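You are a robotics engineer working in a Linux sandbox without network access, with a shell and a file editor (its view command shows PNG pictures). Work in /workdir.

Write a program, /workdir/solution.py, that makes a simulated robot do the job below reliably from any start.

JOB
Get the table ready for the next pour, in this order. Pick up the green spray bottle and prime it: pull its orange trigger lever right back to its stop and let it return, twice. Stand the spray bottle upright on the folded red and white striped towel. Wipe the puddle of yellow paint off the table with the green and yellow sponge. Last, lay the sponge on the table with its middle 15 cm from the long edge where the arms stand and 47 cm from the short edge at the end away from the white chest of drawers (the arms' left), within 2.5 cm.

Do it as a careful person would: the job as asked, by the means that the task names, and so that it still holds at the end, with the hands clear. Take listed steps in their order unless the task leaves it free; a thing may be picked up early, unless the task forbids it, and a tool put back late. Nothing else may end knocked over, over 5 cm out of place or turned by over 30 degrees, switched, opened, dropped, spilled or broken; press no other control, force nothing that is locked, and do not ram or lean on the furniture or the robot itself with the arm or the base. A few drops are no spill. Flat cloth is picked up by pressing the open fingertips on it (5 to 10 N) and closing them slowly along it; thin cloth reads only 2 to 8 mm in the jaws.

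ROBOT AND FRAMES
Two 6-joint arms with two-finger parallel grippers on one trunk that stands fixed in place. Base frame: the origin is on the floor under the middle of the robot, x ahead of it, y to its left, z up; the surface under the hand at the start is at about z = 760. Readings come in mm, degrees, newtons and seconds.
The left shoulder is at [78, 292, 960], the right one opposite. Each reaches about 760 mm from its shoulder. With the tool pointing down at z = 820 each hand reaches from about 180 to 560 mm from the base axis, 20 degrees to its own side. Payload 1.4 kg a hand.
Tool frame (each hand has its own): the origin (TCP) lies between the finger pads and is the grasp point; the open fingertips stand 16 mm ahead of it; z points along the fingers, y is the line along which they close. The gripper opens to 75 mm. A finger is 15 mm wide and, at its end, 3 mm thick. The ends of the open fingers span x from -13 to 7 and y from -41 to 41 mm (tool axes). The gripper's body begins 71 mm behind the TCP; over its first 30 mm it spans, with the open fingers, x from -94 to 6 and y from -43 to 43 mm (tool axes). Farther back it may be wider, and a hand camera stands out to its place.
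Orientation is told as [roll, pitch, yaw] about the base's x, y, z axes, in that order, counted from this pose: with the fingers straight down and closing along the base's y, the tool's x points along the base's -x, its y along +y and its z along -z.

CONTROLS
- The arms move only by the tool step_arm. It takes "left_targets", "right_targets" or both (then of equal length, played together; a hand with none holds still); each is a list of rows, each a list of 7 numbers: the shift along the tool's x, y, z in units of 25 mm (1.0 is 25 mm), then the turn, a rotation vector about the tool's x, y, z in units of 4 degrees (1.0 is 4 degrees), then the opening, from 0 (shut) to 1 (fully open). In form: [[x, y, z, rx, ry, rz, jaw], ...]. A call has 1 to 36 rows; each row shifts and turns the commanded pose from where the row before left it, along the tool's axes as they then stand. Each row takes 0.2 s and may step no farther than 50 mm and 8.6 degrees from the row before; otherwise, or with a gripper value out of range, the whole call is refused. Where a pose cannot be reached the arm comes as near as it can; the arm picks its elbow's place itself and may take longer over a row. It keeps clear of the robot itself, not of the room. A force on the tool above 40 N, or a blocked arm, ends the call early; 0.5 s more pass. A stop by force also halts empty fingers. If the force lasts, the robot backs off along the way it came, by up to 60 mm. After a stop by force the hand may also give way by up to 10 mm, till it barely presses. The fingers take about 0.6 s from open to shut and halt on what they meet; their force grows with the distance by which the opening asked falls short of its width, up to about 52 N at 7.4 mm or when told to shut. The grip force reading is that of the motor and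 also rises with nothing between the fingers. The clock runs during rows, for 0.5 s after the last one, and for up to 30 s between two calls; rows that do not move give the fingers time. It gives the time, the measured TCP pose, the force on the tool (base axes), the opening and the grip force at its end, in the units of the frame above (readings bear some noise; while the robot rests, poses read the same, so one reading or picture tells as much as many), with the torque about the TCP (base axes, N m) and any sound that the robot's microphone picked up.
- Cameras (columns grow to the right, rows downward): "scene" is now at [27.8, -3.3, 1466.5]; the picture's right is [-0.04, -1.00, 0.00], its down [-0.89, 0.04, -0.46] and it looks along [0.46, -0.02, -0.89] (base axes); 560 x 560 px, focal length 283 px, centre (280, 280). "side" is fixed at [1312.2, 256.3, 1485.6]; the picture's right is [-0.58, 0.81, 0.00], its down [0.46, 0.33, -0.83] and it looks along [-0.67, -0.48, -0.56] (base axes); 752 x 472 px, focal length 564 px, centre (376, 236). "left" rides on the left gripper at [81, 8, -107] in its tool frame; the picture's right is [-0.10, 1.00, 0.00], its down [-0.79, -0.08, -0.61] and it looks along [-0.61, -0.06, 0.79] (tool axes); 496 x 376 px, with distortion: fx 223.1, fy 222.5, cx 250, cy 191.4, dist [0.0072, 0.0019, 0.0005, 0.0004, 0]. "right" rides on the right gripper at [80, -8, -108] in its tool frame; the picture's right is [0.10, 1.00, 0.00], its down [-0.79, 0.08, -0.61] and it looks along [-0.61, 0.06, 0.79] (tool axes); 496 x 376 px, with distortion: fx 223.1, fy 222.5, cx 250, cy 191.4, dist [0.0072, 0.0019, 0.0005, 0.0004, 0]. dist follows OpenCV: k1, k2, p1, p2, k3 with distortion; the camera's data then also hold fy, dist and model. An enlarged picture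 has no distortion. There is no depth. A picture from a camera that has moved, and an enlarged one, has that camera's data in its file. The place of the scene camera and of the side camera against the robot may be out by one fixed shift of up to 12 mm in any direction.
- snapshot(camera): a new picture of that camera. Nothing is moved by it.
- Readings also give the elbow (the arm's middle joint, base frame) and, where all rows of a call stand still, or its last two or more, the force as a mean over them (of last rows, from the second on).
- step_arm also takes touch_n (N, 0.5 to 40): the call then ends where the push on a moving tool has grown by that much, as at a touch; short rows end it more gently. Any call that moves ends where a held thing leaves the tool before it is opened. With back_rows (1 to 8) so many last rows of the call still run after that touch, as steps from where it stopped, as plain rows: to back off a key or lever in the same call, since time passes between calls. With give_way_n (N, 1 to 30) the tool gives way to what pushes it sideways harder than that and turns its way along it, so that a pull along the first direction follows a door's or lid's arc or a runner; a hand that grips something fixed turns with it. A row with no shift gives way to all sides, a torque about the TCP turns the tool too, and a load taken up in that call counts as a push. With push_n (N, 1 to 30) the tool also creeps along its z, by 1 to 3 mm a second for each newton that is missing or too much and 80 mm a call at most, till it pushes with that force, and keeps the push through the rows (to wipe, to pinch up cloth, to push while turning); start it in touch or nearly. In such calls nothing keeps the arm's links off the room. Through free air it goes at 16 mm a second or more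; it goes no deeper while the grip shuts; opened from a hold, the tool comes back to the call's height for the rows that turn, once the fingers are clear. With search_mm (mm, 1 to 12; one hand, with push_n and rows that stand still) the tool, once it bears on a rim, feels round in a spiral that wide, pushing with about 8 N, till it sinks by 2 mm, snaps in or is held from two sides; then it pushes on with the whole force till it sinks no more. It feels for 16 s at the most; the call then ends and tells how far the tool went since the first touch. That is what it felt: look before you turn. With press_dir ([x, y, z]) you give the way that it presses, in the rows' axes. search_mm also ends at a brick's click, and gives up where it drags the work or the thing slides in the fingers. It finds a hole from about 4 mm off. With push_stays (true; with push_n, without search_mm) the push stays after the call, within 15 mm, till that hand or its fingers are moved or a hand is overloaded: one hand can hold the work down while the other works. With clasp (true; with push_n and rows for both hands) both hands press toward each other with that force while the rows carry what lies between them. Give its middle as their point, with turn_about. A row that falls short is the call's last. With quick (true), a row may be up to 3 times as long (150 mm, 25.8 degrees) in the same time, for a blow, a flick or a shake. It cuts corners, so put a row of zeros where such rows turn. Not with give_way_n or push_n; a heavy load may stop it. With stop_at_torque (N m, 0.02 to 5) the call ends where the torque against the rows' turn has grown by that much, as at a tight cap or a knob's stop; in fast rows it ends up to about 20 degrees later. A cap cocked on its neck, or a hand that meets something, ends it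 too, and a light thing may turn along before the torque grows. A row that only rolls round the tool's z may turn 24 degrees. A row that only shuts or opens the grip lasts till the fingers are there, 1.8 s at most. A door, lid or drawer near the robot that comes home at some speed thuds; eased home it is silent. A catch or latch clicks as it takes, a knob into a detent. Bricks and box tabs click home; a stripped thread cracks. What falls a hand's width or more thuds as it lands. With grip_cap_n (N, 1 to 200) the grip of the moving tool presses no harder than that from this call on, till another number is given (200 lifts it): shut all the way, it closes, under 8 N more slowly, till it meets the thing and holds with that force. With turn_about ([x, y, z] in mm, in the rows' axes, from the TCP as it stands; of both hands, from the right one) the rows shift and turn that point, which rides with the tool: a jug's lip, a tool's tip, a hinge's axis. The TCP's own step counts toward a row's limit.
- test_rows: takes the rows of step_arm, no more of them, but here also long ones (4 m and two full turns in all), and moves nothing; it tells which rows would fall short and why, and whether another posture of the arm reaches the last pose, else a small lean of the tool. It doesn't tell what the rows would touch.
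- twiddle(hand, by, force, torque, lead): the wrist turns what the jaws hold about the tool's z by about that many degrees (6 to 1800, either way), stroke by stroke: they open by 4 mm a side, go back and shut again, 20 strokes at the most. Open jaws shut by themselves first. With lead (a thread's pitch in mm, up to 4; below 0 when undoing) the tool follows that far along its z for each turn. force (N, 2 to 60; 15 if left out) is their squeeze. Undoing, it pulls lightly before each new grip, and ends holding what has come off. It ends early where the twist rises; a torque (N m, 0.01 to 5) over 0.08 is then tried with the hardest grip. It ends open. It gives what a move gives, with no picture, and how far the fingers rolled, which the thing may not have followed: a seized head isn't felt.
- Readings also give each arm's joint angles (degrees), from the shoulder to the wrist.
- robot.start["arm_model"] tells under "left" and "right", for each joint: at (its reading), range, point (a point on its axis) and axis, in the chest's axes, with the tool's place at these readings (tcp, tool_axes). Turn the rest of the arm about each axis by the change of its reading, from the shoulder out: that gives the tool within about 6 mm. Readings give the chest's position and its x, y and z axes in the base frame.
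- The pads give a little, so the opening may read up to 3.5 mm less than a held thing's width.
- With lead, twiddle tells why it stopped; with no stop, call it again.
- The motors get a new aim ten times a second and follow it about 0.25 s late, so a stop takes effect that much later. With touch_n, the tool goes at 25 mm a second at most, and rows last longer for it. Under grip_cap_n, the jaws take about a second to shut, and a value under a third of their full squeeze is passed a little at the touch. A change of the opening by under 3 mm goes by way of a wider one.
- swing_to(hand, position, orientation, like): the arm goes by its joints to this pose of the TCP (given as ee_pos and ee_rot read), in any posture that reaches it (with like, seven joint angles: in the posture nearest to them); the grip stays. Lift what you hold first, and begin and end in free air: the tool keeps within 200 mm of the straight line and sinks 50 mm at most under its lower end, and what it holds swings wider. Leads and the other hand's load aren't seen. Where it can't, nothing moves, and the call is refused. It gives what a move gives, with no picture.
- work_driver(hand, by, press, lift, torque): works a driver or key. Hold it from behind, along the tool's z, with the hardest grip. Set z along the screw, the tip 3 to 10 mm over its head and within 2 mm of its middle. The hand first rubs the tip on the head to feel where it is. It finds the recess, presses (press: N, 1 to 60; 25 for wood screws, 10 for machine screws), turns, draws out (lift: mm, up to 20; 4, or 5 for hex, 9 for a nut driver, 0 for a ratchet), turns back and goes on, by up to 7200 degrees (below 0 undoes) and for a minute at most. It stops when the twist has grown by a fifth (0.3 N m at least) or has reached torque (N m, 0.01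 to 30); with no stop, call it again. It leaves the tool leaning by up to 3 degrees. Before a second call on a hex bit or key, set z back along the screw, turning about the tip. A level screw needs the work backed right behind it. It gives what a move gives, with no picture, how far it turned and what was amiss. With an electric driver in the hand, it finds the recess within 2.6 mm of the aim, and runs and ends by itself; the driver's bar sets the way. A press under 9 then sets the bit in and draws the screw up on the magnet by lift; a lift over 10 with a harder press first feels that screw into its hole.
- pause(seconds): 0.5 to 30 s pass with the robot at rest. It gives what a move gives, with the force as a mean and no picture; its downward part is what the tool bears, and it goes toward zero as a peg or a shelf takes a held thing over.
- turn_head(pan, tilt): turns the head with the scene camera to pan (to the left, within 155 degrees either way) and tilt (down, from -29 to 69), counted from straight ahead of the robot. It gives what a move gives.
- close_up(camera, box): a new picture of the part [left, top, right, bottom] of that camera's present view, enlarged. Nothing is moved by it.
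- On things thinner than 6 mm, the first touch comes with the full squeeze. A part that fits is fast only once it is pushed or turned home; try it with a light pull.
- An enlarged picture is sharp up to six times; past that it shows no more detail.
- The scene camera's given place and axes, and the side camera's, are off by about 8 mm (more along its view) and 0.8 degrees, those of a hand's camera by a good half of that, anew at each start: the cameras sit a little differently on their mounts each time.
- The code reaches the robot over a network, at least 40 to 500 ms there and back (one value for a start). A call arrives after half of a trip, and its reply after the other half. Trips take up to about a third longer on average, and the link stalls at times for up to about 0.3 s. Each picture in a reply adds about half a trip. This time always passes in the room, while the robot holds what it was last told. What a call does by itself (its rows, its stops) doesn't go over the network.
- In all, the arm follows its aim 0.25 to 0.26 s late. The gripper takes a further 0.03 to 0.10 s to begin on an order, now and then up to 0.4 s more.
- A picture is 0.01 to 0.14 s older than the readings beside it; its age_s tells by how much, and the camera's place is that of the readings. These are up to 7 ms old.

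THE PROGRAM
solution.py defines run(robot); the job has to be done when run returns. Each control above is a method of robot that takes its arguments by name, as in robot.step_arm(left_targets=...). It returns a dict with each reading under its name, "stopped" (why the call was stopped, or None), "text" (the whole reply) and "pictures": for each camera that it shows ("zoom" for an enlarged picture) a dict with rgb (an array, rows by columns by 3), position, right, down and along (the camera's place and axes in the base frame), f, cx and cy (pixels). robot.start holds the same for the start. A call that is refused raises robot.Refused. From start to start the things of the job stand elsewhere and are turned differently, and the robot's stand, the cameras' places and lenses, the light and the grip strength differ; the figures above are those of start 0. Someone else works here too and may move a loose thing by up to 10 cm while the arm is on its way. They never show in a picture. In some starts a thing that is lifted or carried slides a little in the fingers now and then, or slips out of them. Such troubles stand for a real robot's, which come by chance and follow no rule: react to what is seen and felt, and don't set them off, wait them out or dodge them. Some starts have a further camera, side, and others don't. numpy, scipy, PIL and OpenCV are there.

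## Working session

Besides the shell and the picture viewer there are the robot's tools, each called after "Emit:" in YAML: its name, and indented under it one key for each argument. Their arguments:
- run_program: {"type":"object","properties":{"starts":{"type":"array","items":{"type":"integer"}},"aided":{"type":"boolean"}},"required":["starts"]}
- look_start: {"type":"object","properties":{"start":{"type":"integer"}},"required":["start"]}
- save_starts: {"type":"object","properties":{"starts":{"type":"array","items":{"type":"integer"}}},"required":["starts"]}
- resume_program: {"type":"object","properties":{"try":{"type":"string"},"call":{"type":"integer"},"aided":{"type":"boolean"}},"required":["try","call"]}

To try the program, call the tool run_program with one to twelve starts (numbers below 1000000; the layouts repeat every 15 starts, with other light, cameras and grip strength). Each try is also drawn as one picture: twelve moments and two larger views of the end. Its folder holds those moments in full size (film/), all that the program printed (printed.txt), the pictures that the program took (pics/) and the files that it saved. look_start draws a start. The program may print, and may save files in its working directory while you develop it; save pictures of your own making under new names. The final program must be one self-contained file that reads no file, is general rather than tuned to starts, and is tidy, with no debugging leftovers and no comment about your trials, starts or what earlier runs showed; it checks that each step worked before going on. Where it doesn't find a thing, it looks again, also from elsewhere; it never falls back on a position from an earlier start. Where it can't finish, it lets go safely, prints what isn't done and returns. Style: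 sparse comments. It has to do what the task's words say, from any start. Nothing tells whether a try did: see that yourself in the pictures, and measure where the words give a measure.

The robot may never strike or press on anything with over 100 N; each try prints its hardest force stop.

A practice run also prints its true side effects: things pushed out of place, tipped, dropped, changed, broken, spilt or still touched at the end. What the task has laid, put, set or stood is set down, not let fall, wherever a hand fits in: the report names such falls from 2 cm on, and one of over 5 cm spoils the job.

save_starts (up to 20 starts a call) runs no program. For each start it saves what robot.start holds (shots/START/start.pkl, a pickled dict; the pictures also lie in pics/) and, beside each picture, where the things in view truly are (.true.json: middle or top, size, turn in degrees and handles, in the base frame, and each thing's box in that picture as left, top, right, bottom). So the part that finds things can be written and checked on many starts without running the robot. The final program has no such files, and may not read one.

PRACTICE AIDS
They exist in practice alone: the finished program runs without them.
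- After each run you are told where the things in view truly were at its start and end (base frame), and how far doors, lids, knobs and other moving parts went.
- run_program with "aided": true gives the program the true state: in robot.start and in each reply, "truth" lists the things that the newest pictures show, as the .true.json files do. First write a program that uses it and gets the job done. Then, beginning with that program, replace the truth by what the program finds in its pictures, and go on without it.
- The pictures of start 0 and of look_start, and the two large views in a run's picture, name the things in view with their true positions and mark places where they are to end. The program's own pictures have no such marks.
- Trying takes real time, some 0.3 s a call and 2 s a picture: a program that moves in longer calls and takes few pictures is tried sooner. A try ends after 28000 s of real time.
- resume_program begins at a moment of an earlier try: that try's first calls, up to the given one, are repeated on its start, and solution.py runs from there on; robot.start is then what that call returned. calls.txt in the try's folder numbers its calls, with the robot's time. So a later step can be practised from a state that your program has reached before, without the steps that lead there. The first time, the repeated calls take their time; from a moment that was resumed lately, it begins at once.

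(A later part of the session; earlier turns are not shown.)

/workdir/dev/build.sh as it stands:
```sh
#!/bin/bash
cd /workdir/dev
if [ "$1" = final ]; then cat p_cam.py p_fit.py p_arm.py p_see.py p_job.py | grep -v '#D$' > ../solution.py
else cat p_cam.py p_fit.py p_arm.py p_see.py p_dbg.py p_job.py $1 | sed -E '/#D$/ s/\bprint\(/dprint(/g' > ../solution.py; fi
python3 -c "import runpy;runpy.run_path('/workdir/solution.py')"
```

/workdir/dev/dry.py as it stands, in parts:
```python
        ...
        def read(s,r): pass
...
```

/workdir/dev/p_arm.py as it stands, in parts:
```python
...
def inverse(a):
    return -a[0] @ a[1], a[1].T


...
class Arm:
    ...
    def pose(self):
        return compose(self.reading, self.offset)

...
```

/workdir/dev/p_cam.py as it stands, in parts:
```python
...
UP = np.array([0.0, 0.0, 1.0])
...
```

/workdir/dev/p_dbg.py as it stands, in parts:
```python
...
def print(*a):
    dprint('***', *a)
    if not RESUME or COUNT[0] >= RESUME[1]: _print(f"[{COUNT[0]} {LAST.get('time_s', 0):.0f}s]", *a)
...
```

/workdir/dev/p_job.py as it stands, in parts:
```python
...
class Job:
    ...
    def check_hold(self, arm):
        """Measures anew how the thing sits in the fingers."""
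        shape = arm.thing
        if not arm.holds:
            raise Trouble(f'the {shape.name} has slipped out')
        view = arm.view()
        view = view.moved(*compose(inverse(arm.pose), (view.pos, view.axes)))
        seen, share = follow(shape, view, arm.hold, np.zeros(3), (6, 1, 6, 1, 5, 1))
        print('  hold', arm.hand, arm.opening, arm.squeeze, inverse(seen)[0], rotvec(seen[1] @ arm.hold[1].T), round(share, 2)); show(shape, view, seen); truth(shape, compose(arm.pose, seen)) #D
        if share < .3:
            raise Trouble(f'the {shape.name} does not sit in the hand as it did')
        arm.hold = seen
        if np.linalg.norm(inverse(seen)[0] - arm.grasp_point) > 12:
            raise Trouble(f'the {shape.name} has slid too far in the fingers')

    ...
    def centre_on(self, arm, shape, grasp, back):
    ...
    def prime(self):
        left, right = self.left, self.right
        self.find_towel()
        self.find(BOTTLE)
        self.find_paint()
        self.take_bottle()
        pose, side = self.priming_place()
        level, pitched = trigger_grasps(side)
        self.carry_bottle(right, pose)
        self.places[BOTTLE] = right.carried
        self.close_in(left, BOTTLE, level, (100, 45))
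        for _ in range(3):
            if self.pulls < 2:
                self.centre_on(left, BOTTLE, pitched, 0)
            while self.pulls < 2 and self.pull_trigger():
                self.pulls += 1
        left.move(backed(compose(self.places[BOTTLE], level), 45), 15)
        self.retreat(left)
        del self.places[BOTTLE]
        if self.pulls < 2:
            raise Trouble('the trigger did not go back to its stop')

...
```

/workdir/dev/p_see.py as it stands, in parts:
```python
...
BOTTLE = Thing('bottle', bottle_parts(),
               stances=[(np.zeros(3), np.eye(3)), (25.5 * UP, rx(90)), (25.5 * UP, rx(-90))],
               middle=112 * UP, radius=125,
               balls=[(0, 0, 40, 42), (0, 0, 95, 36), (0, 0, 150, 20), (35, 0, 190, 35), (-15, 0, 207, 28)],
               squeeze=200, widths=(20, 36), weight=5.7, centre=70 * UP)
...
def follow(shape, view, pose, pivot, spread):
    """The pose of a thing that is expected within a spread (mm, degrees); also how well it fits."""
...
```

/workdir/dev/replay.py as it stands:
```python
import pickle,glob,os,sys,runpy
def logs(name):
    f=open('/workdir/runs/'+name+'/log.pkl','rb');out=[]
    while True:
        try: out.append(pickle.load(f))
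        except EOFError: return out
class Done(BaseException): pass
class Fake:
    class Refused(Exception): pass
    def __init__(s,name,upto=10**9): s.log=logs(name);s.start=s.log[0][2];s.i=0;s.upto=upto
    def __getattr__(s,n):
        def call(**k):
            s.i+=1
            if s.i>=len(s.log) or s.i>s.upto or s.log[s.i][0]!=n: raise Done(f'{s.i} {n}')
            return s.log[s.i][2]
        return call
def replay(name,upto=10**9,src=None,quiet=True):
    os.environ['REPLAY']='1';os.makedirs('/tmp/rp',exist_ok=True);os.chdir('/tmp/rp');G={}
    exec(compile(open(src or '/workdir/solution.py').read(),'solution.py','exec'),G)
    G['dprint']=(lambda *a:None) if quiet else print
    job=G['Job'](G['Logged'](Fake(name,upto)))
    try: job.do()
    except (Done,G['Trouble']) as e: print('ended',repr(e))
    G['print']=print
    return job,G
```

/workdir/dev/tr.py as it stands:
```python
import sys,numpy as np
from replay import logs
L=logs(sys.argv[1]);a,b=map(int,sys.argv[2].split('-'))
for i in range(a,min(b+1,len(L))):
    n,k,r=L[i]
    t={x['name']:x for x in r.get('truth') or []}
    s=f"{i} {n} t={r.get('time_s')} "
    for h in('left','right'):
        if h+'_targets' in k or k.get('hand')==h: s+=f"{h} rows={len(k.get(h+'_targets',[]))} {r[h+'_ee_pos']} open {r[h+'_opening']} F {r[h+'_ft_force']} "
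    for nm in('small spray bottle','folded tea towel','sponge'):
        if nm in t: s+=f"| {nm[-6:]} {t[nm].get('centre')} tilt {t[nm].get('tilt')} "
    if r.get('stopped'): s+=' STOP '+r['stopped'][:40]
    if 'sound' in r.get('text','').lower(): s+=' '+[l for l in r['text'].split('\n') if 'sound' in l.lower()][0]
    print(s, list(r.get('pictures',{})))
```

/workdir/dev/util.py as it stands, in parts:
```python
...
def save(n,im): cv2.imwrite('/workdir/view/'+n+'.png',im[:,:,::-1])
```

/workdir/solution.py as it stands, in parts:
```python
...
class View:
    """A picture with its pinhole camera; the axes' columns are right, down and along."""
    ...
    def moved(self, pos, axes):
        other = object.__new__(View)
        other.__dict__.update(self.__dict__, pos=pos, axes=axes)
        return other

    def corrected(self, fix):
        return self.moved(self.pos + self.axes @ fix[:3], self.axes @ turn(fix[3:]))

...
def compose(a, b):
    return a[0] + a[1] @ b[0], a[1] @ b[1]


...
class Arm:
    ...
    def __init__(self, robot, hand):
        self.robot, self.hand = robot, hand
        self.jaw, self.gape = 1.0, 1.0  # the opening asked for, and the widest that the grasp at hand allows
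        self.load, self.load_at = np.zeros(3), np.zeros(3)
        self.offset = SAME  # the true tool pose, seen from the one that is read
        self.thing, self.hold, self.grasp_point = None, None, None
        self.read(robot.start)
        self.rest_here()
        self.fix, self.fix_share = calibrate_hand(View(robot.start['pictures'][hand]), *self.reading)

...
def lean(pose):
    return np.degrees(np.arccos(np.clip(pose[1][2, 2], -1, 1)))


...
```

```bash
cd /workdir/dev; awk '{n=substr($1,2)+0} n>=60 && n<=116' ../runs/020_start4/dbg.txt | grep -v 'settle\|stripes\|steer\|miss\|travel' | cut -c1-125 | head -48; python3 tr.py 020_start4 63-67 | cut -c1-200;  python3 tr.py 020_start4 110-115 | cut -c1-200
```

```text
[63 102s]   hold right 23.6 58.7 [  1.6   0.1 199.4] [ 0.  -0.4  0.2] 0.89
[63 102s]      truth-mine [ 1.7  0.8 -0.7] tilt 0 [0.4]
[64 104s] prime at [525.   0. 795.] -100.0 -10 14.353984219953176
[66 106s]   hold right 23.6 59.3 [ 10.6  -2.3 202.8] [-0.5 -2.4  0.4] 0.24
[66 106s]      truth-mine [-26.4  -4.8 -31.1] tilt 2 [6.2]
[66 106s] *** prime: the bottle does not sit in the hand as it did
[72 114s]   carried [518.8  44.8 794.2] [-21.7 -10.6  -9.2] [-1.5  3.2  2.4] 0.21
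[72 114s]      truth-mine [-14.7  -4.8 -33.2] [  0.7   3.3 -24.6] tilt 2 [2.7, 1.2]
[79 125s]   put [31.6 11.4 31.4] 6.0 [-1.6 -2.2  4.8]
[79 125s]      truth-mine [-20.7  -6.9 -28.3] tilt 3 [6.0]
[90 141s] find bottle [498.2  33.2 760. ] 178 0 0.82
[90 141s]      truth-mine [ 1.8  0.6 -0.4] tilt 0 [0.0]
[93 141s] find bottle [498.2  33.2 760. ] 178 0 0.82
[93 141s]      truth-mine [ 1.8  0.6 -0.4] tilt 0 [0.0]
[93 141s] grasp [-159.7    0.    83.1] 44
[108 170s]   hold right 24.1 59.4 [  2.3   0.1 203.6] [ 0.  -0.1 -0.1] 0.9
[108 170s]      truth-mine [ 1.8  1.2 -0.5] tilt 0 [0.1]
[109 172s] prime at [525.   0. 795.] -100.0 -10 14.294236656032272
[111 174s]   hold right 24.1 58.9 [  2.3   0.2 204. ] [-0.1  0.   0. ] 0.91
[111 174s]      truth-mine [-0.6  2.1 -3.6] tilt 1 [0.3]
[113 174s]   carried [497.3  30.  771.2] [-3.3  1.9 -2.8] [0.1 0.5 0. ] 0.49
[113 174s]      truth-mine [-0.6  2.1 -2.6] [1.7 0.5 0.1] tilt 1 [0.3, 0.7]
[114 182s] *** prime: the bottle has slipped out
[116 184s] STOPPED 116 time_s: 184.1
63 snapshot t=None | bottle [483.0, 27.0, 872.0] tilt 0 |  towel [472.0, -266.0, 768.0] tilt 0 | sponge [478.0, 191.0, 776.0] tilt None  ['right']
64 step_arm t=104.5 right rows=8 [489.2, 36.5, 1010.3] open 23.6 F [-1.0, -0.2, -0.4] | bottle [479.0, 26.0, 873.0] tilt 2 |  towel [472.0, -266.0, 768.0] tilt 0 | sponge [478.0, 191.0, 776.0] tilt No
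65 step_arm t=106.0 right rows=2 [488.6, 36.6, 1010.4] open 23.6 F [-3.4, -2.8, 0.1] | bottle [479.0, 26.0, 873.0] tilt 2 |  towel [472.0, -266.0, 768.0] tilt 0 | sponge [478.0, 191.0, 776.0] tilt Non
66 snapshot t=None | bottle [479.0, 26.0, 873.0] tilt 2 |  towel [472.0, -266.0, 768.0] tilt 0 | sponge [478.0, 191.0, 776.0] tilt None  ['right']
67 pause t=108.3 | bottle [479.0, 26.0, 873.0] tilt 2 |  towel [472.0, -266.0, 768.0] tilt 0 | sponge [478.0, 191.0, 776.0] tilt None  []
110 step_arm t=173.8 right rows=2 [488.2, 41.4, 991.2] open 24.1 F [0.0, -1.7, -7.8] | bottle [488.0, 33.0, 880.0] tilt 1 |  towel [472.0, -266.0, 768.0] tilt 0 | sponge [478.0, 191.0, 776.0] tilt Non
111 snapshot t=None | bottle [488.0, 33.0, 880.0] tilt 1 |  towel [472.0, -266.0, 768.0] tilt 0 | sponge [478.0, 191.0, 776.0] tilt None  ['right']
112 snapshot t=None | bottle [488.0, 33.0, 880.0] tilt 1 |  towel [472.0, -266.0, 768.0] tilt 0 | sponge [478.0, 191.0, 776.0] tilt None  ['scene']
113 close_up t=None | bottle [488.0, 33.0, 881.0] tilt 1 |  towel [472.0, -266.0, 768.0] tilt 0 | sponge [478.0, 191.0, 776.0] tilt None  ['zoom']
114 step_arm t=181.5 right rows=27 [509.2, 25.9, 1037.1] open 0.1 F [-1.2, 0.1, -2.7] | bottle [480.0, 13.0, 872.0] tilt 0 |  towel [472.0, -266.0, 768.0] tilt 0 | sponge [478.0, 191.0, 776.0] tilt No
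115 pause t=183.2 | bottle [480.0, 13.0, 872.0] tilt 0 |  towel [472.0, -266.0, 768.0] tilt 0 | sponge [478.0, 191.0, 776.0] tilt None  []
```

```bash
cd /workdir/dev; python3 - <<'E'
def edit(fn, pairs):
    s=open(fn).read()
    for a,b in pairs:
        assert s.count(a)==1,(fn,s.count(a),a)
        s=s.replace(a,b)
    open(fn,'w').write(s)
edit('p_job.py',[
('''        seen, share = follow(shape, view, arm.hold, np.zeros(3), (6, 1, 6, 1, 5, 1))
''','''        for slide in (0, 12, 24):
            seen, share = follow(shape, view, (arm.hold[0] - slide * UP @ arm.pose[1], arm.hold[1]), np.zeros(3),
                                 (6, 1, 6, 1, 5, 1))
            print('   slide', slide, round(share, 2), inverse(seen)[0]) #D
            if share > .4:
                break
'''),
('''        for _ in range(3):
            if self.pulls < 2:
                self.centre_on(left, BOTTLE, pitched, 0)
''','''        for deeper in (0, 3, 6):
            if self.pulls < 2:
                self.centre_on(left, BOTTLE, pitched, -deeper)
'''),
])
E
./build.sh; python3 - <<'E' | tail -7 | cut -c1-150
from replay import *
job,G=replay('020_start4',66,quiet=False)
E
```

```text
   settle right 1.1 0.3
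  steer right bottle [ 2.2 -2.5  1.5] [-0.2 -0.9  0.1] 0.92
  miss 55 [1.9 1.5 0.7]
   settle right 2.1 0.5
   settle right 2.2 0.5
   settle right 2.2 0.2
ended Done('61 step_arm')
```

```bash
cd /workdir/dev; python3 - <<'E' | tail -12 | cut -c1-150
from replay import *
import numpy as np
job,G=replay('020_start4',66,src='/workdir/runs/020_start4/solution.py')
globals().update({k:v for k,v in G.items() if k[0]!='_'})
L=logs('020_start4'); arm=job.right
view=View(L[66][2]['pictures']['right']).corrected(arm.fix)
view=view.moved(*compose(inverse(arm.reading),(view.pos,view.axes)))
for slide in (0,12,24,36):
    seen,share=follow(BOTTLE,view,(arm.hold[0]-slide*UP@arm.pose[1],arm.hold[1]),np.zeros(3),(6,1,6,1,5,1))
    c=compose(arm.pose,seen)
    print(slide,round(share,2),inverse(seen)[0],c[0]+c[1]@[9,0,112.4],round(lean(c),1))
im=view.rgb.copy(); cv2.imwrite('/tmp/t.png',np.hstack([View(L[63][2]['pictures']['right']).rgb,im])[:,:,::-1])
E
```

```text
[66 106s] prime: the bottle does not sit in the hand as it did
ended Done('67 pause')
0 0.24 [ 10.6  -2.3 202.8] [505.4  30.8 904.1] 6.2
12 0.26 [ 11.4  -2.2 203.6] [508.1  30.6 903.7] 7.2
24 0.99 [ -9.   -0.6 231. ] [478.2  25.9 875.2] 1.1
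36 0.99 [ -8.7  -0.8 231.2] [478.2  26.  875. ] 0.9
```

View /tmp/t.png

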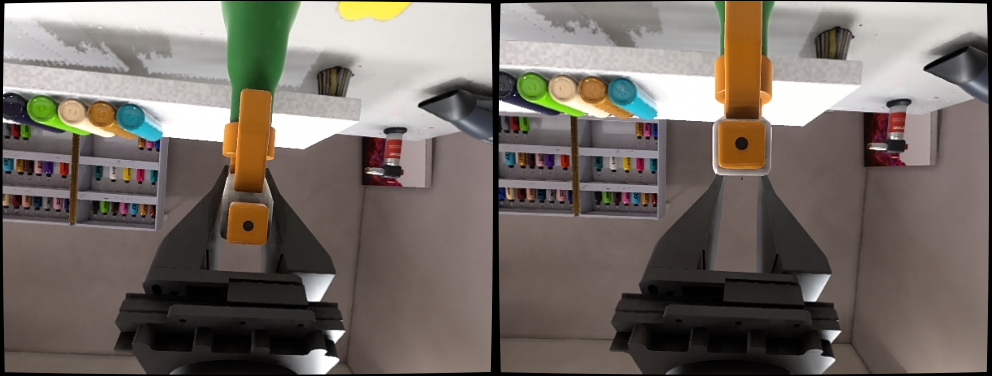

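```bash
cd /workdir/dev; python3 - <<'E'
s=open('p_job.py').read()
a=s.index('        for slide in (0, 12, 24):'); b=s.index("        print('  hold', arm.hand")
s=s[:a]+'''        fits = []
        for slide in (0, 12, 24):
            sunk = arm.hold[0] - slide * UP @ arm.pose[1], arm.hold[1]
            fits.append(follow(shape, view, sunk, np.zeros(3), (6, 1, 6, 1, 5, 1)))
            if fits[-1][1] > .45:
                break
        seen, share = max(fits, key=lambda fit: fit[1])
'''+s[b:]
open('p_job.py','w').write(s)
E
./build.sh final; awk 'length>120' ../solution.py; grep -c '#D' ../solution.py
```

```text
0
```

Emit:
run_program:
  starts: [52,53,54,55,56,57,58,59,60,61,62,63]
  aided: false

```text
start 52: the program ran to its end; ended at 270 s after 184 calls; force stops 0; side effects: none; picture: runs/024_start52/film.png
truly, at the start (base frame, mm): small spray bottle middle [501.0, -7.0, 872.0], turned 173.0 degrees; small spray bottle trigger middle [532.0, -11.0, 940.0], turned to -0.0 degrees (shut 0.0, open 20.0); folded tea towel middle [447.0, -306.0, 768.0], turned 140.0 degrees; sponge middle [431.0, 225.0, 776.0]; table front edge top [405.0, -300.0, 760.0], turned -90.0 degrees
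truly, at the end (base frame, mm): small spray bottle middle [453.0, -304.0, 889.0], turned -160.0 degrees; small spray bottle trigger middle [482.0, -294.0, 957.0], turned to -0.0 degrees (shut 0.0, open 20.0); folded tea towel middle [447.0, -306.0, 768.0], turned 140.0 degrees; sponge middle [437.0, 151.0, 776.0]; table front edge top [405.0, -300.0, 760.0], turned -90.0 degrees
truly, parts that move: small spray bottle trigger turns from 0 (shut) to 20 (open) degrees: -0 at the start, -0 to 20 on the way, -0 at the end; teal paint bottle nozzle turns from 0 (shut) to 180 (open) degrees: 0 at the start, 0 to 0 on the way, 0 at the end; gold paint bottle nozzle turns from 0 (shut) to 180 (open) degrees: -0 at the start, -0 to -0 on the way, -0 at the end; green paint bottle nozzle turns from 0 (shut) to 180 (open) degrees: 0 at the start, 0 to 0 on the way, 0 at the end; dryer switch slides from 0 (shut) to 16 (open) mm: -0 at the start, -0 to -0 on the way, -0 at the end
Done.

start 53: the program ran to its end; ended at 348 s after 194 calls; force stops 0; side effects: none; picture: runs/024_start53/film.png
truly, at the start (base frame, mm): small spray bottle middle [353.0, -64.0, 872.0], turned 156.0 degrees; small spray bottle trigger middle [381.0, -76.0, 940.0], turned to -0.0 degrees (shut 0.0, open 20.0); folded tea towel middle [405.0, -271.0, 768.0], turned -140.0 degrees; sponge middle [367.0, 146.0, 776.0]; table front edge top [355.0, -300.0, 760.0], turned -90.0 degrees; teal paint bottle middle [724.0, -208.0, 870.0], turned -91.0 degrees; gold paint bottle middle [723.0, -253.0, 870.0], turned -91.0 degrees; stand cup middle [688.0, 123.0, 786.0], turned -80.0 degrees
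truly, at the end (base frame, mm): small spray bottle middle [408.0, -273.0, 889.0], turned -179.0 degrees; small spray bottle trigger middle [439.0, -273.0, 957.0], turned to -0.0 degrees (shut 0.0, open 20.0); folded tea towel middle [405.0, -271.0, 768.0], turned -140.0 degrees; sponge middle [380.0, 143.0, 776.0]; table front edge top [355.0, -300.0, 760.0], turned -90.0 degrees; green paint bottle middle [723.0, -341.0, 870.0], turned -91.0 degrees; dark blue paint bottle middle [725.0, -391.0, 870.0], turned -92.0 degrees
truly, parts that move: small spray bottle trigger turns from 0 (shut) to 20 (open) degrees: -0 at the start, -0 to 20 on the way, -0 at the end; teal paint bottle nozzle turns from 0 (shut) to 180 (open) degrees: 0 at the start, 0 to 0 on the way, 0 at the end; gold paint bottle nozzle turns from 0 (shut) to 180 (open) degrees: -0 at the start, -0 to -0 on the way, -0 at the end; cream paint bottle nozzle turns from 0 (shut) to 180 (open) degrees: 0 at the start, 0 to 0 on the way, 0 at the end
Done.

start 54: the program ran to its end; ended at 253 s after 173 calls; force stops 0; side effects: none; picture: runs/024_start54/film.png
truly, at the start (base frame, mm): small spray bottle middle [412.0, 0.0, 872.0], turned 0.0 degrees; small spray bottle trigger middle [381.0, 0.0, 940.0], turned to -0.0 degrees (shut 0.0, open 20.0); folded tea towel middle [298.0, -172.0, 768.0], turned -111.0 degrees; sponge middle [328.0, 93.0, 776.0]; table front edge top [305.0, -300.0, 760.0], turned -90.0 degrees; stand cup middle [638.0, 123.0, 786.0], turned -80.0 degrees; teal paint bottle middle [674.0, -208.0, 870.0], turned -91.0 degrees
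truly, at the end (base frame, mm): small spray bottle middle [289.0, -180.0, 889.0], turned 61.0 degrees; small spray bottle trigger middle [274.0, -207.0, 957.0], turned to -0.0 degrees (shut 0.0, open 20.0); folded tea towel middle [298.0, -172.0, 768.0], turned -111.0 degrees; sponge middle [333.0, 147.0, 776.0]; table front edge top [305.0, -300.0, 760.0], turned -90.0 degrees; green paint bottle middle [673.0, -341.0, 870.0], turned -91.0 degrees; dark blue paint bottle middle [675.0, -391.0, 870.0], turned -92.0 degrees; cream paint bottle middle [674.0, -297.0, 870.0], turned -91.0 degrees; gold paint bottle middle [673.0, -252.0, 870.0], turned -91.0 degrees; teal paint bottle middle [674.0, -208.0, 870.0], turned -91.0 degrees
truly, parts that move: small spray bottle trigger turns from 0 (shut) to 20 (open) degrees: -0 at the start, -0 to 20 on the way, -0 at the end; teal paint bottle nozzle turns from 0 (shut) to 180 (open) degrees: 0 at the start, 0 to 0 on the way, 0 at the end; gold paint bottle nozzle turns from 0 (shut) to 180 (open) degrees: -0 at the start, -0 to -0 on the way, -0 at the end; cream paint bottle nozzle turns from 0 (shut) to 180 (open) degrees: 0 at the start, 0 to 0 on the way, 0 at the end
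Done.

start 55: the program ran to its end; ended at 397 s after 203 calls; force stops 0; side effects: none; picture: runs/024_start55/film.png
truly, at the start (base frame, mm): small spray bottle middle [422.0, -1.0, 872.0], turned -23.0 degrees; small spray bottle trigger middle [394.0, 12.0, 940.0], turned to -0.0 degrees (shut 0.0, open 20.0); folded tea towel middle [374.0, -219.0, 768.0], turned -66.0 degrees; sponge middle [347.0, 119.0, 776.0]; table front edge top [355.0, -300.0, 760.0], turned -90.0 degrees; stand cup middle [687.0, 123.0, 786.0], turned -80.0 degrees
truly, at the end (base frame, mm): small spray bottle middle [361.0, -226.0, 889.0], turned 51.0 degrees; small spray bottle trigger middle [342.0, -250.0, 957.0], turned to -0.0 degrees (shut 0.0, open 20.0); folded tea towel middle [374.0, -219.0, 768.0], turned -66.0 degrees; sponge middle [386.0, 146.0, 776.0]; table front edge top [355.0, -300.0, 760.0], turned -90.0 degrees; green paint bottle middle [723.0, -341.0, 870.0], turned -91.0 degrees; dark blue paint bottle middle [726.0, -390.0, 870.0], turned -92.0 degrees; cream paint bottle middle [724.0, -297.0, 870.0], turned -91.0 degrees; gold paint bottle middle [723.0, -252.0, 870.0], turned -91.0 degrees
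truly, parts that move: small spray bottle trigger turns from 0 (shut) to 20 (open) degrees: -0 at the start, -0 to 20 on the way, -0 at the end; teal paint bottle nozzle turns from 0 (shut) to 180 (open) degrees: 0 at the start, 0 to 0 on the way, 0 at the end; gold paint bottle nozzle turns from 0 (shut) to 180 (open) degrees: -0 at the start, -0 to -0 on the way, -0 at the end; cream paint bottle nozzle turns from 0 (shut) to 180 (open) degrees: 0 at the start, 0 to 0 on the way, 0 at the end
Done.

start 56: the program ran to its end; ended at 304 s after 190 calls; force stops 0; side effects: none; picture: runs/024_start56/film.png
truly, at the start (base frame, mm): small spray bottle middle [325.0, 81.0, 872.0], turned -106.0 degrees; small spray bottle trigger middle [334.0, 111.0, 940.0], turned to -0.0 degrees (shut 0.0, open 20.0); folded tea towel middle [408.0, -101.0, 768.0], turned 129.0 degrees; sponge middle [361.0, 231.0, 776.0]; table front edge top [305.0, -250.0, 760.0], turned -90.0 degrees; stand cup middle [638.0, 173.0, 786.0], turned -80.0 degrees; teal paint bottle middle [674.0, -158.0, 870.0], turned -91.0 degrees; gold paint bottle middle [673.0, -202.0, 870.0], turned -91.0 degrees
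truly, at the end (base frame, mm): small spray bottle middle [415.0, -101.0, 889.0], turned -159.0 degrees; small spray bottle trigger middle [443.0, -90.0, 957.0], turned to -0.0 degrees (shut 0.0, open 20.0); folded tea towel middle [408.0, -101.0, 768.0], turned 129.0 degrees; sponge middle [333.0, 197.0, 776.0]; table front edge top [305.0, -250.0, 760.0], turned -90.0 degrees; dark blue paint bottle middle [675.0, -341.0, 870.0], turned -92.0 degrees; green paint bottle middle [673.0, -291.0, 870.0], turned -91.0 degrees; cream paint bottle middle [674.0, -247.0, 870.0], turned -91.0 degrees; gold paint bottle middle [673.0, -202.0, 870.0], turned -91.0 degrees
truly, parts that move: small spray bottle trigger turns from 0 (shut) to 20 (open) degrees: -0 at the start, -0 to 20 on the way, -0 at the end; teal paint bottle nozzle turns from 0 (shut) to 180 (open) degrees: 0 at the start, 0 to 0 on the way, 0 at the end; gold paint bottle nozzle turns from 0 (shut) to 180 (open) degrees: -0 at the start, -0 to -0 on the way, -0 at the end; cream paint bottle nozzle turns from 0 (shut) to 180 (open) degrees: 0 at the start, 0 to 0 on the way, 0 at the end; dryer switch slides from 0 (shut) to 16 (open) mm: -0 at the start, -0 to -0 on the way, -0 at the end
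Done.

start 57: the program ran to its end; ended at 327 s after 180 calls; force stops 0; side effects: none; picture: runs/024_start57/film.png
truly, at the start (base frame, mm): small spray bottle middle [462.0, 0.0, 872.0], turned 0.0 degrees; small spray bottle trigger middle [431.0, 0.0, 940.0], turned to -0.0 degrees (shut 0.0, open 20.0); folded tea towel middle [326.0, -163.0, 768.0], turned -117.0 degrees; sponge middle [390.0, 91.0, 776.0]; table front edge top [355.0, -300.0, 760.0], turned -90.0 degrees; stand cup middle [687.0, 123.0, 786.0], turned -80.0 degrees
truly, at the end (base frame, mm): small spray bottle middle [321.0, -170.0, 889.0], turned 60.0 degrees; small spray bottle trigger middle [306.0, -197.0, 957.0], turned to -0.0 degrees (shut 0.0, open 20.0); folded tea towel middle [326.0, -163.0, 768.0], turned -117.0 degrees; sponge middle [383.0, 143.0, 776.0]; table front edge top [355.0, -300.0, 760.0], turned -90.0 degrees
truly, parts that move: small spray bottle trigger turns from 0 (shut) to 20 (open) degrees: -0 at the start, -0 to 20 on the way, -0 at the end; teal paint bottle nozzle turns from 0 (shut) to 180 (open) degrees: 0 at the start, 0 to 0 on the way, 0 at the end; gold paint bottle nozzle turns from 0 (shut) to 180 (open) degrees: -0 at the start, -0 to -0 on the way, -0 at the end; cream paint bottle nozzle turns from 0 (shut) to 180 (open) degrees: 0 at the start, 0 to 0 on the way, 0 at the end
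Done.

start 58: the program ran to its end; ended at 244 s after 185 calls; force stops 0; side effects: none; picture: runs/024_start58/film.png
truly, at the start (base frame, mm): small spray bottle middle [346.0, 49.0, 872.0], turned 68.0 degrees; small spray bottle trigger middle [334.0, 21.0, 940.0], turned to -0.0 degrees (shut 0.0, open 20.0); folded tea towel middle [429.0, -123.0, 768.0], turned -94.0 degrees; sponge middle [364.0, 288.0, 776.0]; table front edge top [355.0, -250.0, 760.0], turned -90.0 degrees; stand cup middle [687.0, 173.0, 786.0], turned -80.0 degrees
truly, at the end (base frame, mm): small spray bottle middle [413.0, -127.0, 889.0], turned 20.0 degrees; small spray bottle trigger middle [385.0, -138.0, 957.0], turned to -0.0 degrees (shut 0.0, open 20.0); folded tea towel middle [429.0, -123.0, 768.0], turned -94.0 degrees; sponge middle [384.0, 196.0, 776.0]; table front edge top [355.0, -250.0, 760.0], turned -90.0 degrees; dark blue paint bottle middle [726.0, -340.0, 870.0], turned -92.0 degrees
truly, parts that move: small spray bottle trigger turns from 0 (shut) to 20 (open) degrees: -0 at the start, -0 to 20 on the way, -0 at the end; teal paint bottle nozzle turns from 0 (shut) to 180 (open) degrees: 0 at the start, 0 to 0 on the way, 0 at the end; gold paint bottle nozzle turns from 0 (shut) to 180 (open) degrees: -0 at the start, -0 to -0 on the way, -0 at the end; cream paint bottle nozzle turns from 0 (shut) to 180 (open) degrees: 0 at the start, 0 to 0 on the way, 0 at the end; dryer switch slides from 0 (shut) to 16 (open) mm: -0 at the start, -0 to -0 on the way, -0 at the end
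Done.

start 59: the program ran to its end; ended at 278 s after 176 calls; force stops 0; side effects: none; picture: runs/024_start59/film.png
truly, at the start (base frame, mm): small spray bottle middle [402.0, -12.0, 872.0], turned 173.0 degrees; small spray bottle trigger middle [432.0, -16.0, 940.0], turned to -0.0 degrees (shut 0.0, open 20.0); folded tea towel middle [537.0, -197.0, 768.0], turned -3.0 degrees; sponge middle [327.0, 116.0, 776.0]; table front edge top [605.0, -244.0, 760.0], turned -45.0 degrees; stand cup middle [540.0, 291.0, 786.0], turned -35.0 degrees; dryer switch middle [254.0, 507.0, 788.0], slid to -0.0 (shut 0.0, open 16.0); hair dryer middle [286.0, 481.0, 789.0], turned -58.0 degrees
truly, at the end (base frame, mm): small spray bottle middle [546.0, -198.0, 889.0], turned -170.0 degrees; small spray bottle trigger middle [576.0, -193.0, 957.0], turned to -0.0 degrees (shut 0.0, open 20.0); folded tea towel middle [537.0, -197.0, 768.0], turned -3.0 degrees; sponge middle [306.0, 96.0, 776.0]; table front edge top [605.0, -244.0, 760.0], turned -45.0 degrees; stand cup middle [540.0, 291.0, 786.0], turned -35.0 degrees; hair dryer middle [286.0, 481.0, 789.0], turned -58.0 degrees
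truly, parts that move: small spray bottle trigger turns from 0 (shut) to 20 (open) degrees: -0 at the start, -0 to 20 on the way, -0 at the end; dryer switch slides from 0 (shut) to 16 (open) mm: -0 at the start, -0 to -0 on the way, -0 at the end; teal paint bottle nozzle turns from 0 (shut) to 180 (open) degrees: 0 at the start, 0 to 0 on the way, 0 at the end; gold paint bottle nozzle turns from 0 (shut) to 180 (open) degrees: -0 at the start, -0 to -0 on the way, -0 at the end; cream paint bottle nozzle turns from 0 (shut) to 180 (open) degrees: 0 at the start, 0 to 0 on the way, 0 at the end; gas valve turns from 0 (shut) to 120 (open) degrees: 0 at the start, 0 to 0 on the way, 0 at the end
Done.

start 60: the program ran to its end; ended at 229 s after 175 calls; force stops 0; side effects: none; picture: runs/024_start60/film.png
truly, at the start (base frame, mm): small spray bottle middle [489.0, 43.0, 872.0], turned -145.0 degrees; small spray bottle trigger middle [514.0, 61.0, 940.0], turned to -0.0 degrees (shut 0.0, open 20.0); folded tea towel middle [625.0, -235.0, 768.0], turned 18.0 degrees; sponge middle [293.0, 140.0, 776.0]; table front edge top [605.0, -244.0, 760.0], turned -45.0 degrees; stand cup middle [540.0, 291.0, 786.0], turned -35.0 degrees; hair dryer middle [286.0, 482.0, 789.0], turned -58.0 degrees
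truly, at the end (base frame, mm): small spray bottle middle [630.0, -231.0, 889.0], turned -159.0 degrees; small spray bottle trigger middle [658.0, -220.0, 957.0], turned to -0.0 degrees (shut 0.0, open 20.0); folded tea towel middle [625.0, -235.0, 768.0], turned 18.0 degrees; sponge middle [306.0, 95.0, 776.0]; table front edge top [605.0, -244.0, 760.0], turned -45.0 degrees; stand cup middle [540.0, 291.0, 786.0], turned -35.0 degrees; hair dryer middle [286.0, 482.0, 789.0], turned -58.0 degrees
truly, parts that move: small spray bottle trigger turns from 0 (shut) to 20 (open) degrees: -0 at the start, -0 to 20 on the way, -0 at the end; teal paint bottle nozzle turns from 0 (shut) to 180 (open) degrees: 0 at the start, 0 to 0 on the way, 0 at the end; gold paint bottle nozzle turns from 0 (shut) to 180 (open) degrees: -0 at the start, -0 to -0 on the way, -0 at the end
Done.

start 61: the program ran to its end; ended at 343 s after 239 calls; force stops 0; side effects: none; picture: runs/024_start61/film.png
truly, at the start (base frame, mm): small spray bottle middle [405.0, 26.0, 872.0], turned -58.0 degrees; small spray bottle trigger middle [388.0, 52.0, 940.0], turned to -0.0 degrees (shut 0.0, open 20.0); folded tea towel middle [641.0, -161.0, 768.0], turned 21.0 degrees; sponge middle [286.0, 170.0, 776.0]; table front edge top [605.0, -173.0, 760.0], turned -45.0 degrees; stand cup middle [540.0, 361.0, 786.0], turned -35.0 degrees
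truly, at the end (base frame, mm): small spray bottle middle [647.0, -159.0, 889.0], turned -170.0 degrees; small spray bottle trigger middle [678.0, -154.0, 957.0], turned to -0.0 degrees (shut 0.0, open 20.0); folded tea towel middle [641.0, -161.0, 768.0], turned 21.0 degrees; sponge middle [308.0, 164.0, 776.0]; table front edge top [605.0, -173.0, 760.0], turned -45.0 degrees; stand cup middle [540.0, 361.0, 786.0], turned -35.0 degrees
truly, parts that move: small spray bottle trigger turns from 0 (shut) to 20 (open) degrees: -0 at the start, -0 to 20 on the way, -0 at the end
prime: the bottle has slipped out
Done.

start 62: the program ran to its end; ended at 261 s after 175 calls; force stops 0; side effects: none; picture: runs/024_start62/film.png
truly, at the start (base frame, mm): small spray bottle middle [393.0, 74.0, 872.0], turned 11.0 degrees; small spray bottle trigger middle [363.0, 69.0, 940.0], turned to -0.0 degrees (shut 0.0, open 20.0); folded tea towel middle [423.0, -187.0, 768.0], turned -178.0 degrees; sponge middle [442.0, 209.0, 776.0]; table front edge top [355.0, -300.0, 760.0], turned -90.0 degrees
truly, at the end (base frame, mm): small spray bottle middle [412.0, -195.0, 889.0], turned 60.0 degrees; small spray bottle trigger middle [397.0, -221.0, 957.0], turned to -0.0 degrees (shut 0.0, open 20.0); folded tea towel middle [423.0, -187.0, 768.0], turned -178.0 degrees; sponge middle [384.0, 148.0, 776.0]; table front edge top [355.0, -300.0, 760.0], turned -90.0 degrees
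truly, parts that move: small spray bottle trigger turns from 0 (shut) to 20 (open) degrees: -0 at the start, -0 to 20 on the way, -0 at the end; teal paint bottle nozzle turns from 0 (shut) to 180 (open) degrees: 0 at the start, 0 to 0 on the way, 0 at the end
Done.

start 63: the program ran to its end; ended at 317 s after 193 calls; force stops 0; side effects: none; picture: runs/024_start63/film.png
truly, at the start (base frame, mm): small spray bottle middle [453.0, -8.0, 872.0], turned 12.0 degrees; small spray bottle trigger middle [423.0, -15.0, 940.0], turned to -0.0 degrees (shut 0.0, open 20.0); folded tea towel middle [588.0, -221.0, 768.0], turned 10.0 degrees; sponge middle [339.0, 55.0, 776.0]; table front edge top [605.0, -244.0, 760.0], turned -45.0 degrees; stand cup middle [540.0, 291.0, 786.0], turned -35.0 degrees; hair dryer middle [286.0, 481.0, 789.0], turned -58.0 degrees
truly, at the end (base frame, mm): small spray bottle middle [587.0, -224.0, 889.0], turned 60.0 degrees; small spray bottle trigger middle [572.0, -251.0, 957.0], turned to -0.0 degrees (shut 0.0, open 20.0); folded tea towel middle [588.0, -221.0, 768.0], turned 10.0 degrees; sponge middle [308.0, 94.0, 776.0]; table front edge top [605.0, -244.0, 760.0], turned -45.0 degrees; stand cup middle [540.0, 291.0, 786.0], turned -35.0 degrees; hair dryer middle [286.0, 481.0, 789.0], turned -58.0 degrees
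truly, parts that move: small spray bottle trigger turns from 0 (shut) to 20 (open) degrees: -0 at the start, -0 to 20 on the way, -0 at the end; teal paint bottle nozzle turns from 0 (shut) to 180 (open) degrees: 0 at the start, 0 to 0 on the way, 0 at the end; gold paint bottle nozzle turns from 0 (shut) to 180 (open) degrees: -0 at the start, -0 to -0 on the way, -0 at the end; cream paint bottle nozzle turns from 0 (shut) to 180 (open) degrees: 0 at the start, 0 to 0 on the way, 0 at the end; dryer switch slides from 0 (shut) to 16 (open) mm: -0 at the start, -0 to -0 on the way, -0 at the end
Done.
```

```bash
cd /workdir; ls runs | tail -15; ls runs/024_start52 runs/024_start52/film; wc -l solution.py
```

```text
020_start41
020_start46
020_start51
024_start52
024_start53
024_start54
024_start55
024_start56
024_start57
024_start58
024_start59
024_start60
024_start61
024_start62
024_start63
runs/024_start52:
calls.txt
film
film.png
pics
printed.txt
solution.py

runs/024_start52/film:
00_0s.png
01_17s.png
02_36s.png
03_59s.png
04_96s.png
05_118s.png
06_130s.png
07_156s.png
08_192s.png
09_231s.png
10_265s.png
11_270s.png
1509 solution.py
```

```bash
cd /workdir; python3 -c "
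from PIL import Image
import glob
ims=[]
for s in range(52,64):
    f=sorted(glob.glob(f'runs/024_start{s}/film/11_*.png'))[0]
    im=Image.open(f).convert('RGB'); ims.append(im)
print(ims[0].size)
w,h=ims[0].size
sc=500/w
W,H=500,int(h*sc)
M=Image.new('RGB',(W*4,H*3))
for i,im in enumerate(ims):
    M.paste(im.resize((W,H),Image.LANCZOS),((i%4)*W,(i//4)*H))
M.save('/tmp/m24.png')
"; ls runs/024_start52/pics | tail -8; cat runs/024_start52/printed.txt
```

```text
(640, 400)
205_zoom.json
205_zoom.png
206_scene.json
206_scene.png
207_scene.json
207_scene.png
208_zoom.json
208_zoom.png
Done.
```

View /tmp/m24.png

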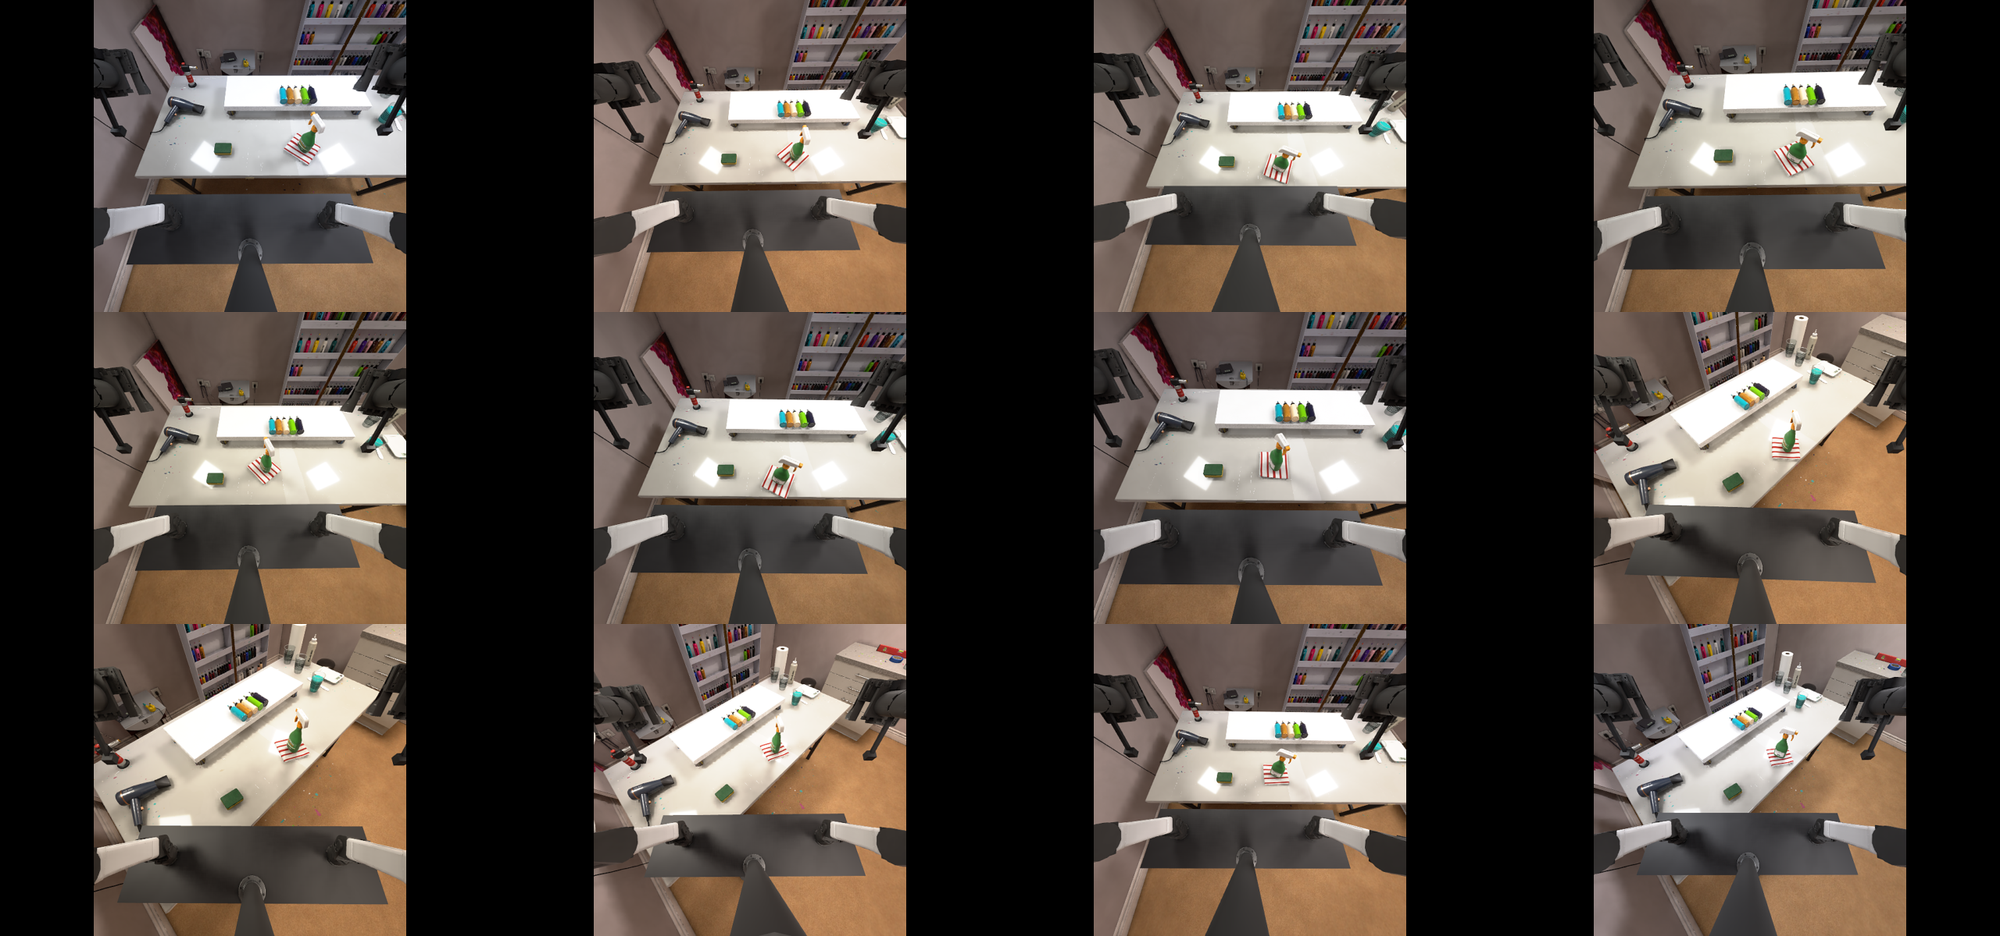

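```bash
cd /workdir; python3 -c "
from PIL import Image
import glob
ims=[]
for s in range(52,64):
    f=sorted(glob.glob(f'runs/024_start{s}/pics/*_zoom.png'))[-1]
    im=Image.open(f).convert('RGB'); ims.append(im); print(f, im.size)
W,H=500,400
M=Image.new('RGB',(W*4,H*3))
for i,im in enumerate(ims):
    im.thumbnail((W,H),Image.LANCZOS)
    M.paste(im,((i%4)*W,(i//4)*H))
M.save('/tmp/z24.png')
"
```

```text
runs/024_start52/pics/208_zoom.png (560, 560)
runs/024_start53/pics/220_zoom.png (560, 560)
runs/024_start54/pics/194_zoom.png (560, 560)
runs/024_start55/pics/229_zoom.png (560, 560)
runs/024_start56/pics/211_zoom.png (560, 560)
runs/024_start57/pics/205_zoom.png (560, 560)
runs/024_start58/pics/206_zoom.png (560, 560)
runs/024_start59/pics/199_zoom.png (560, 560)
runs/024_start60/pics/196_zoom.png (560, 560)
runs/024_start61/pics/265_zoom.png (560, 560)
runs/024_start62/pics/196_zoom.png (560, 560)
runs/024_start63/pics/218_zoom.png (560, 560)
```

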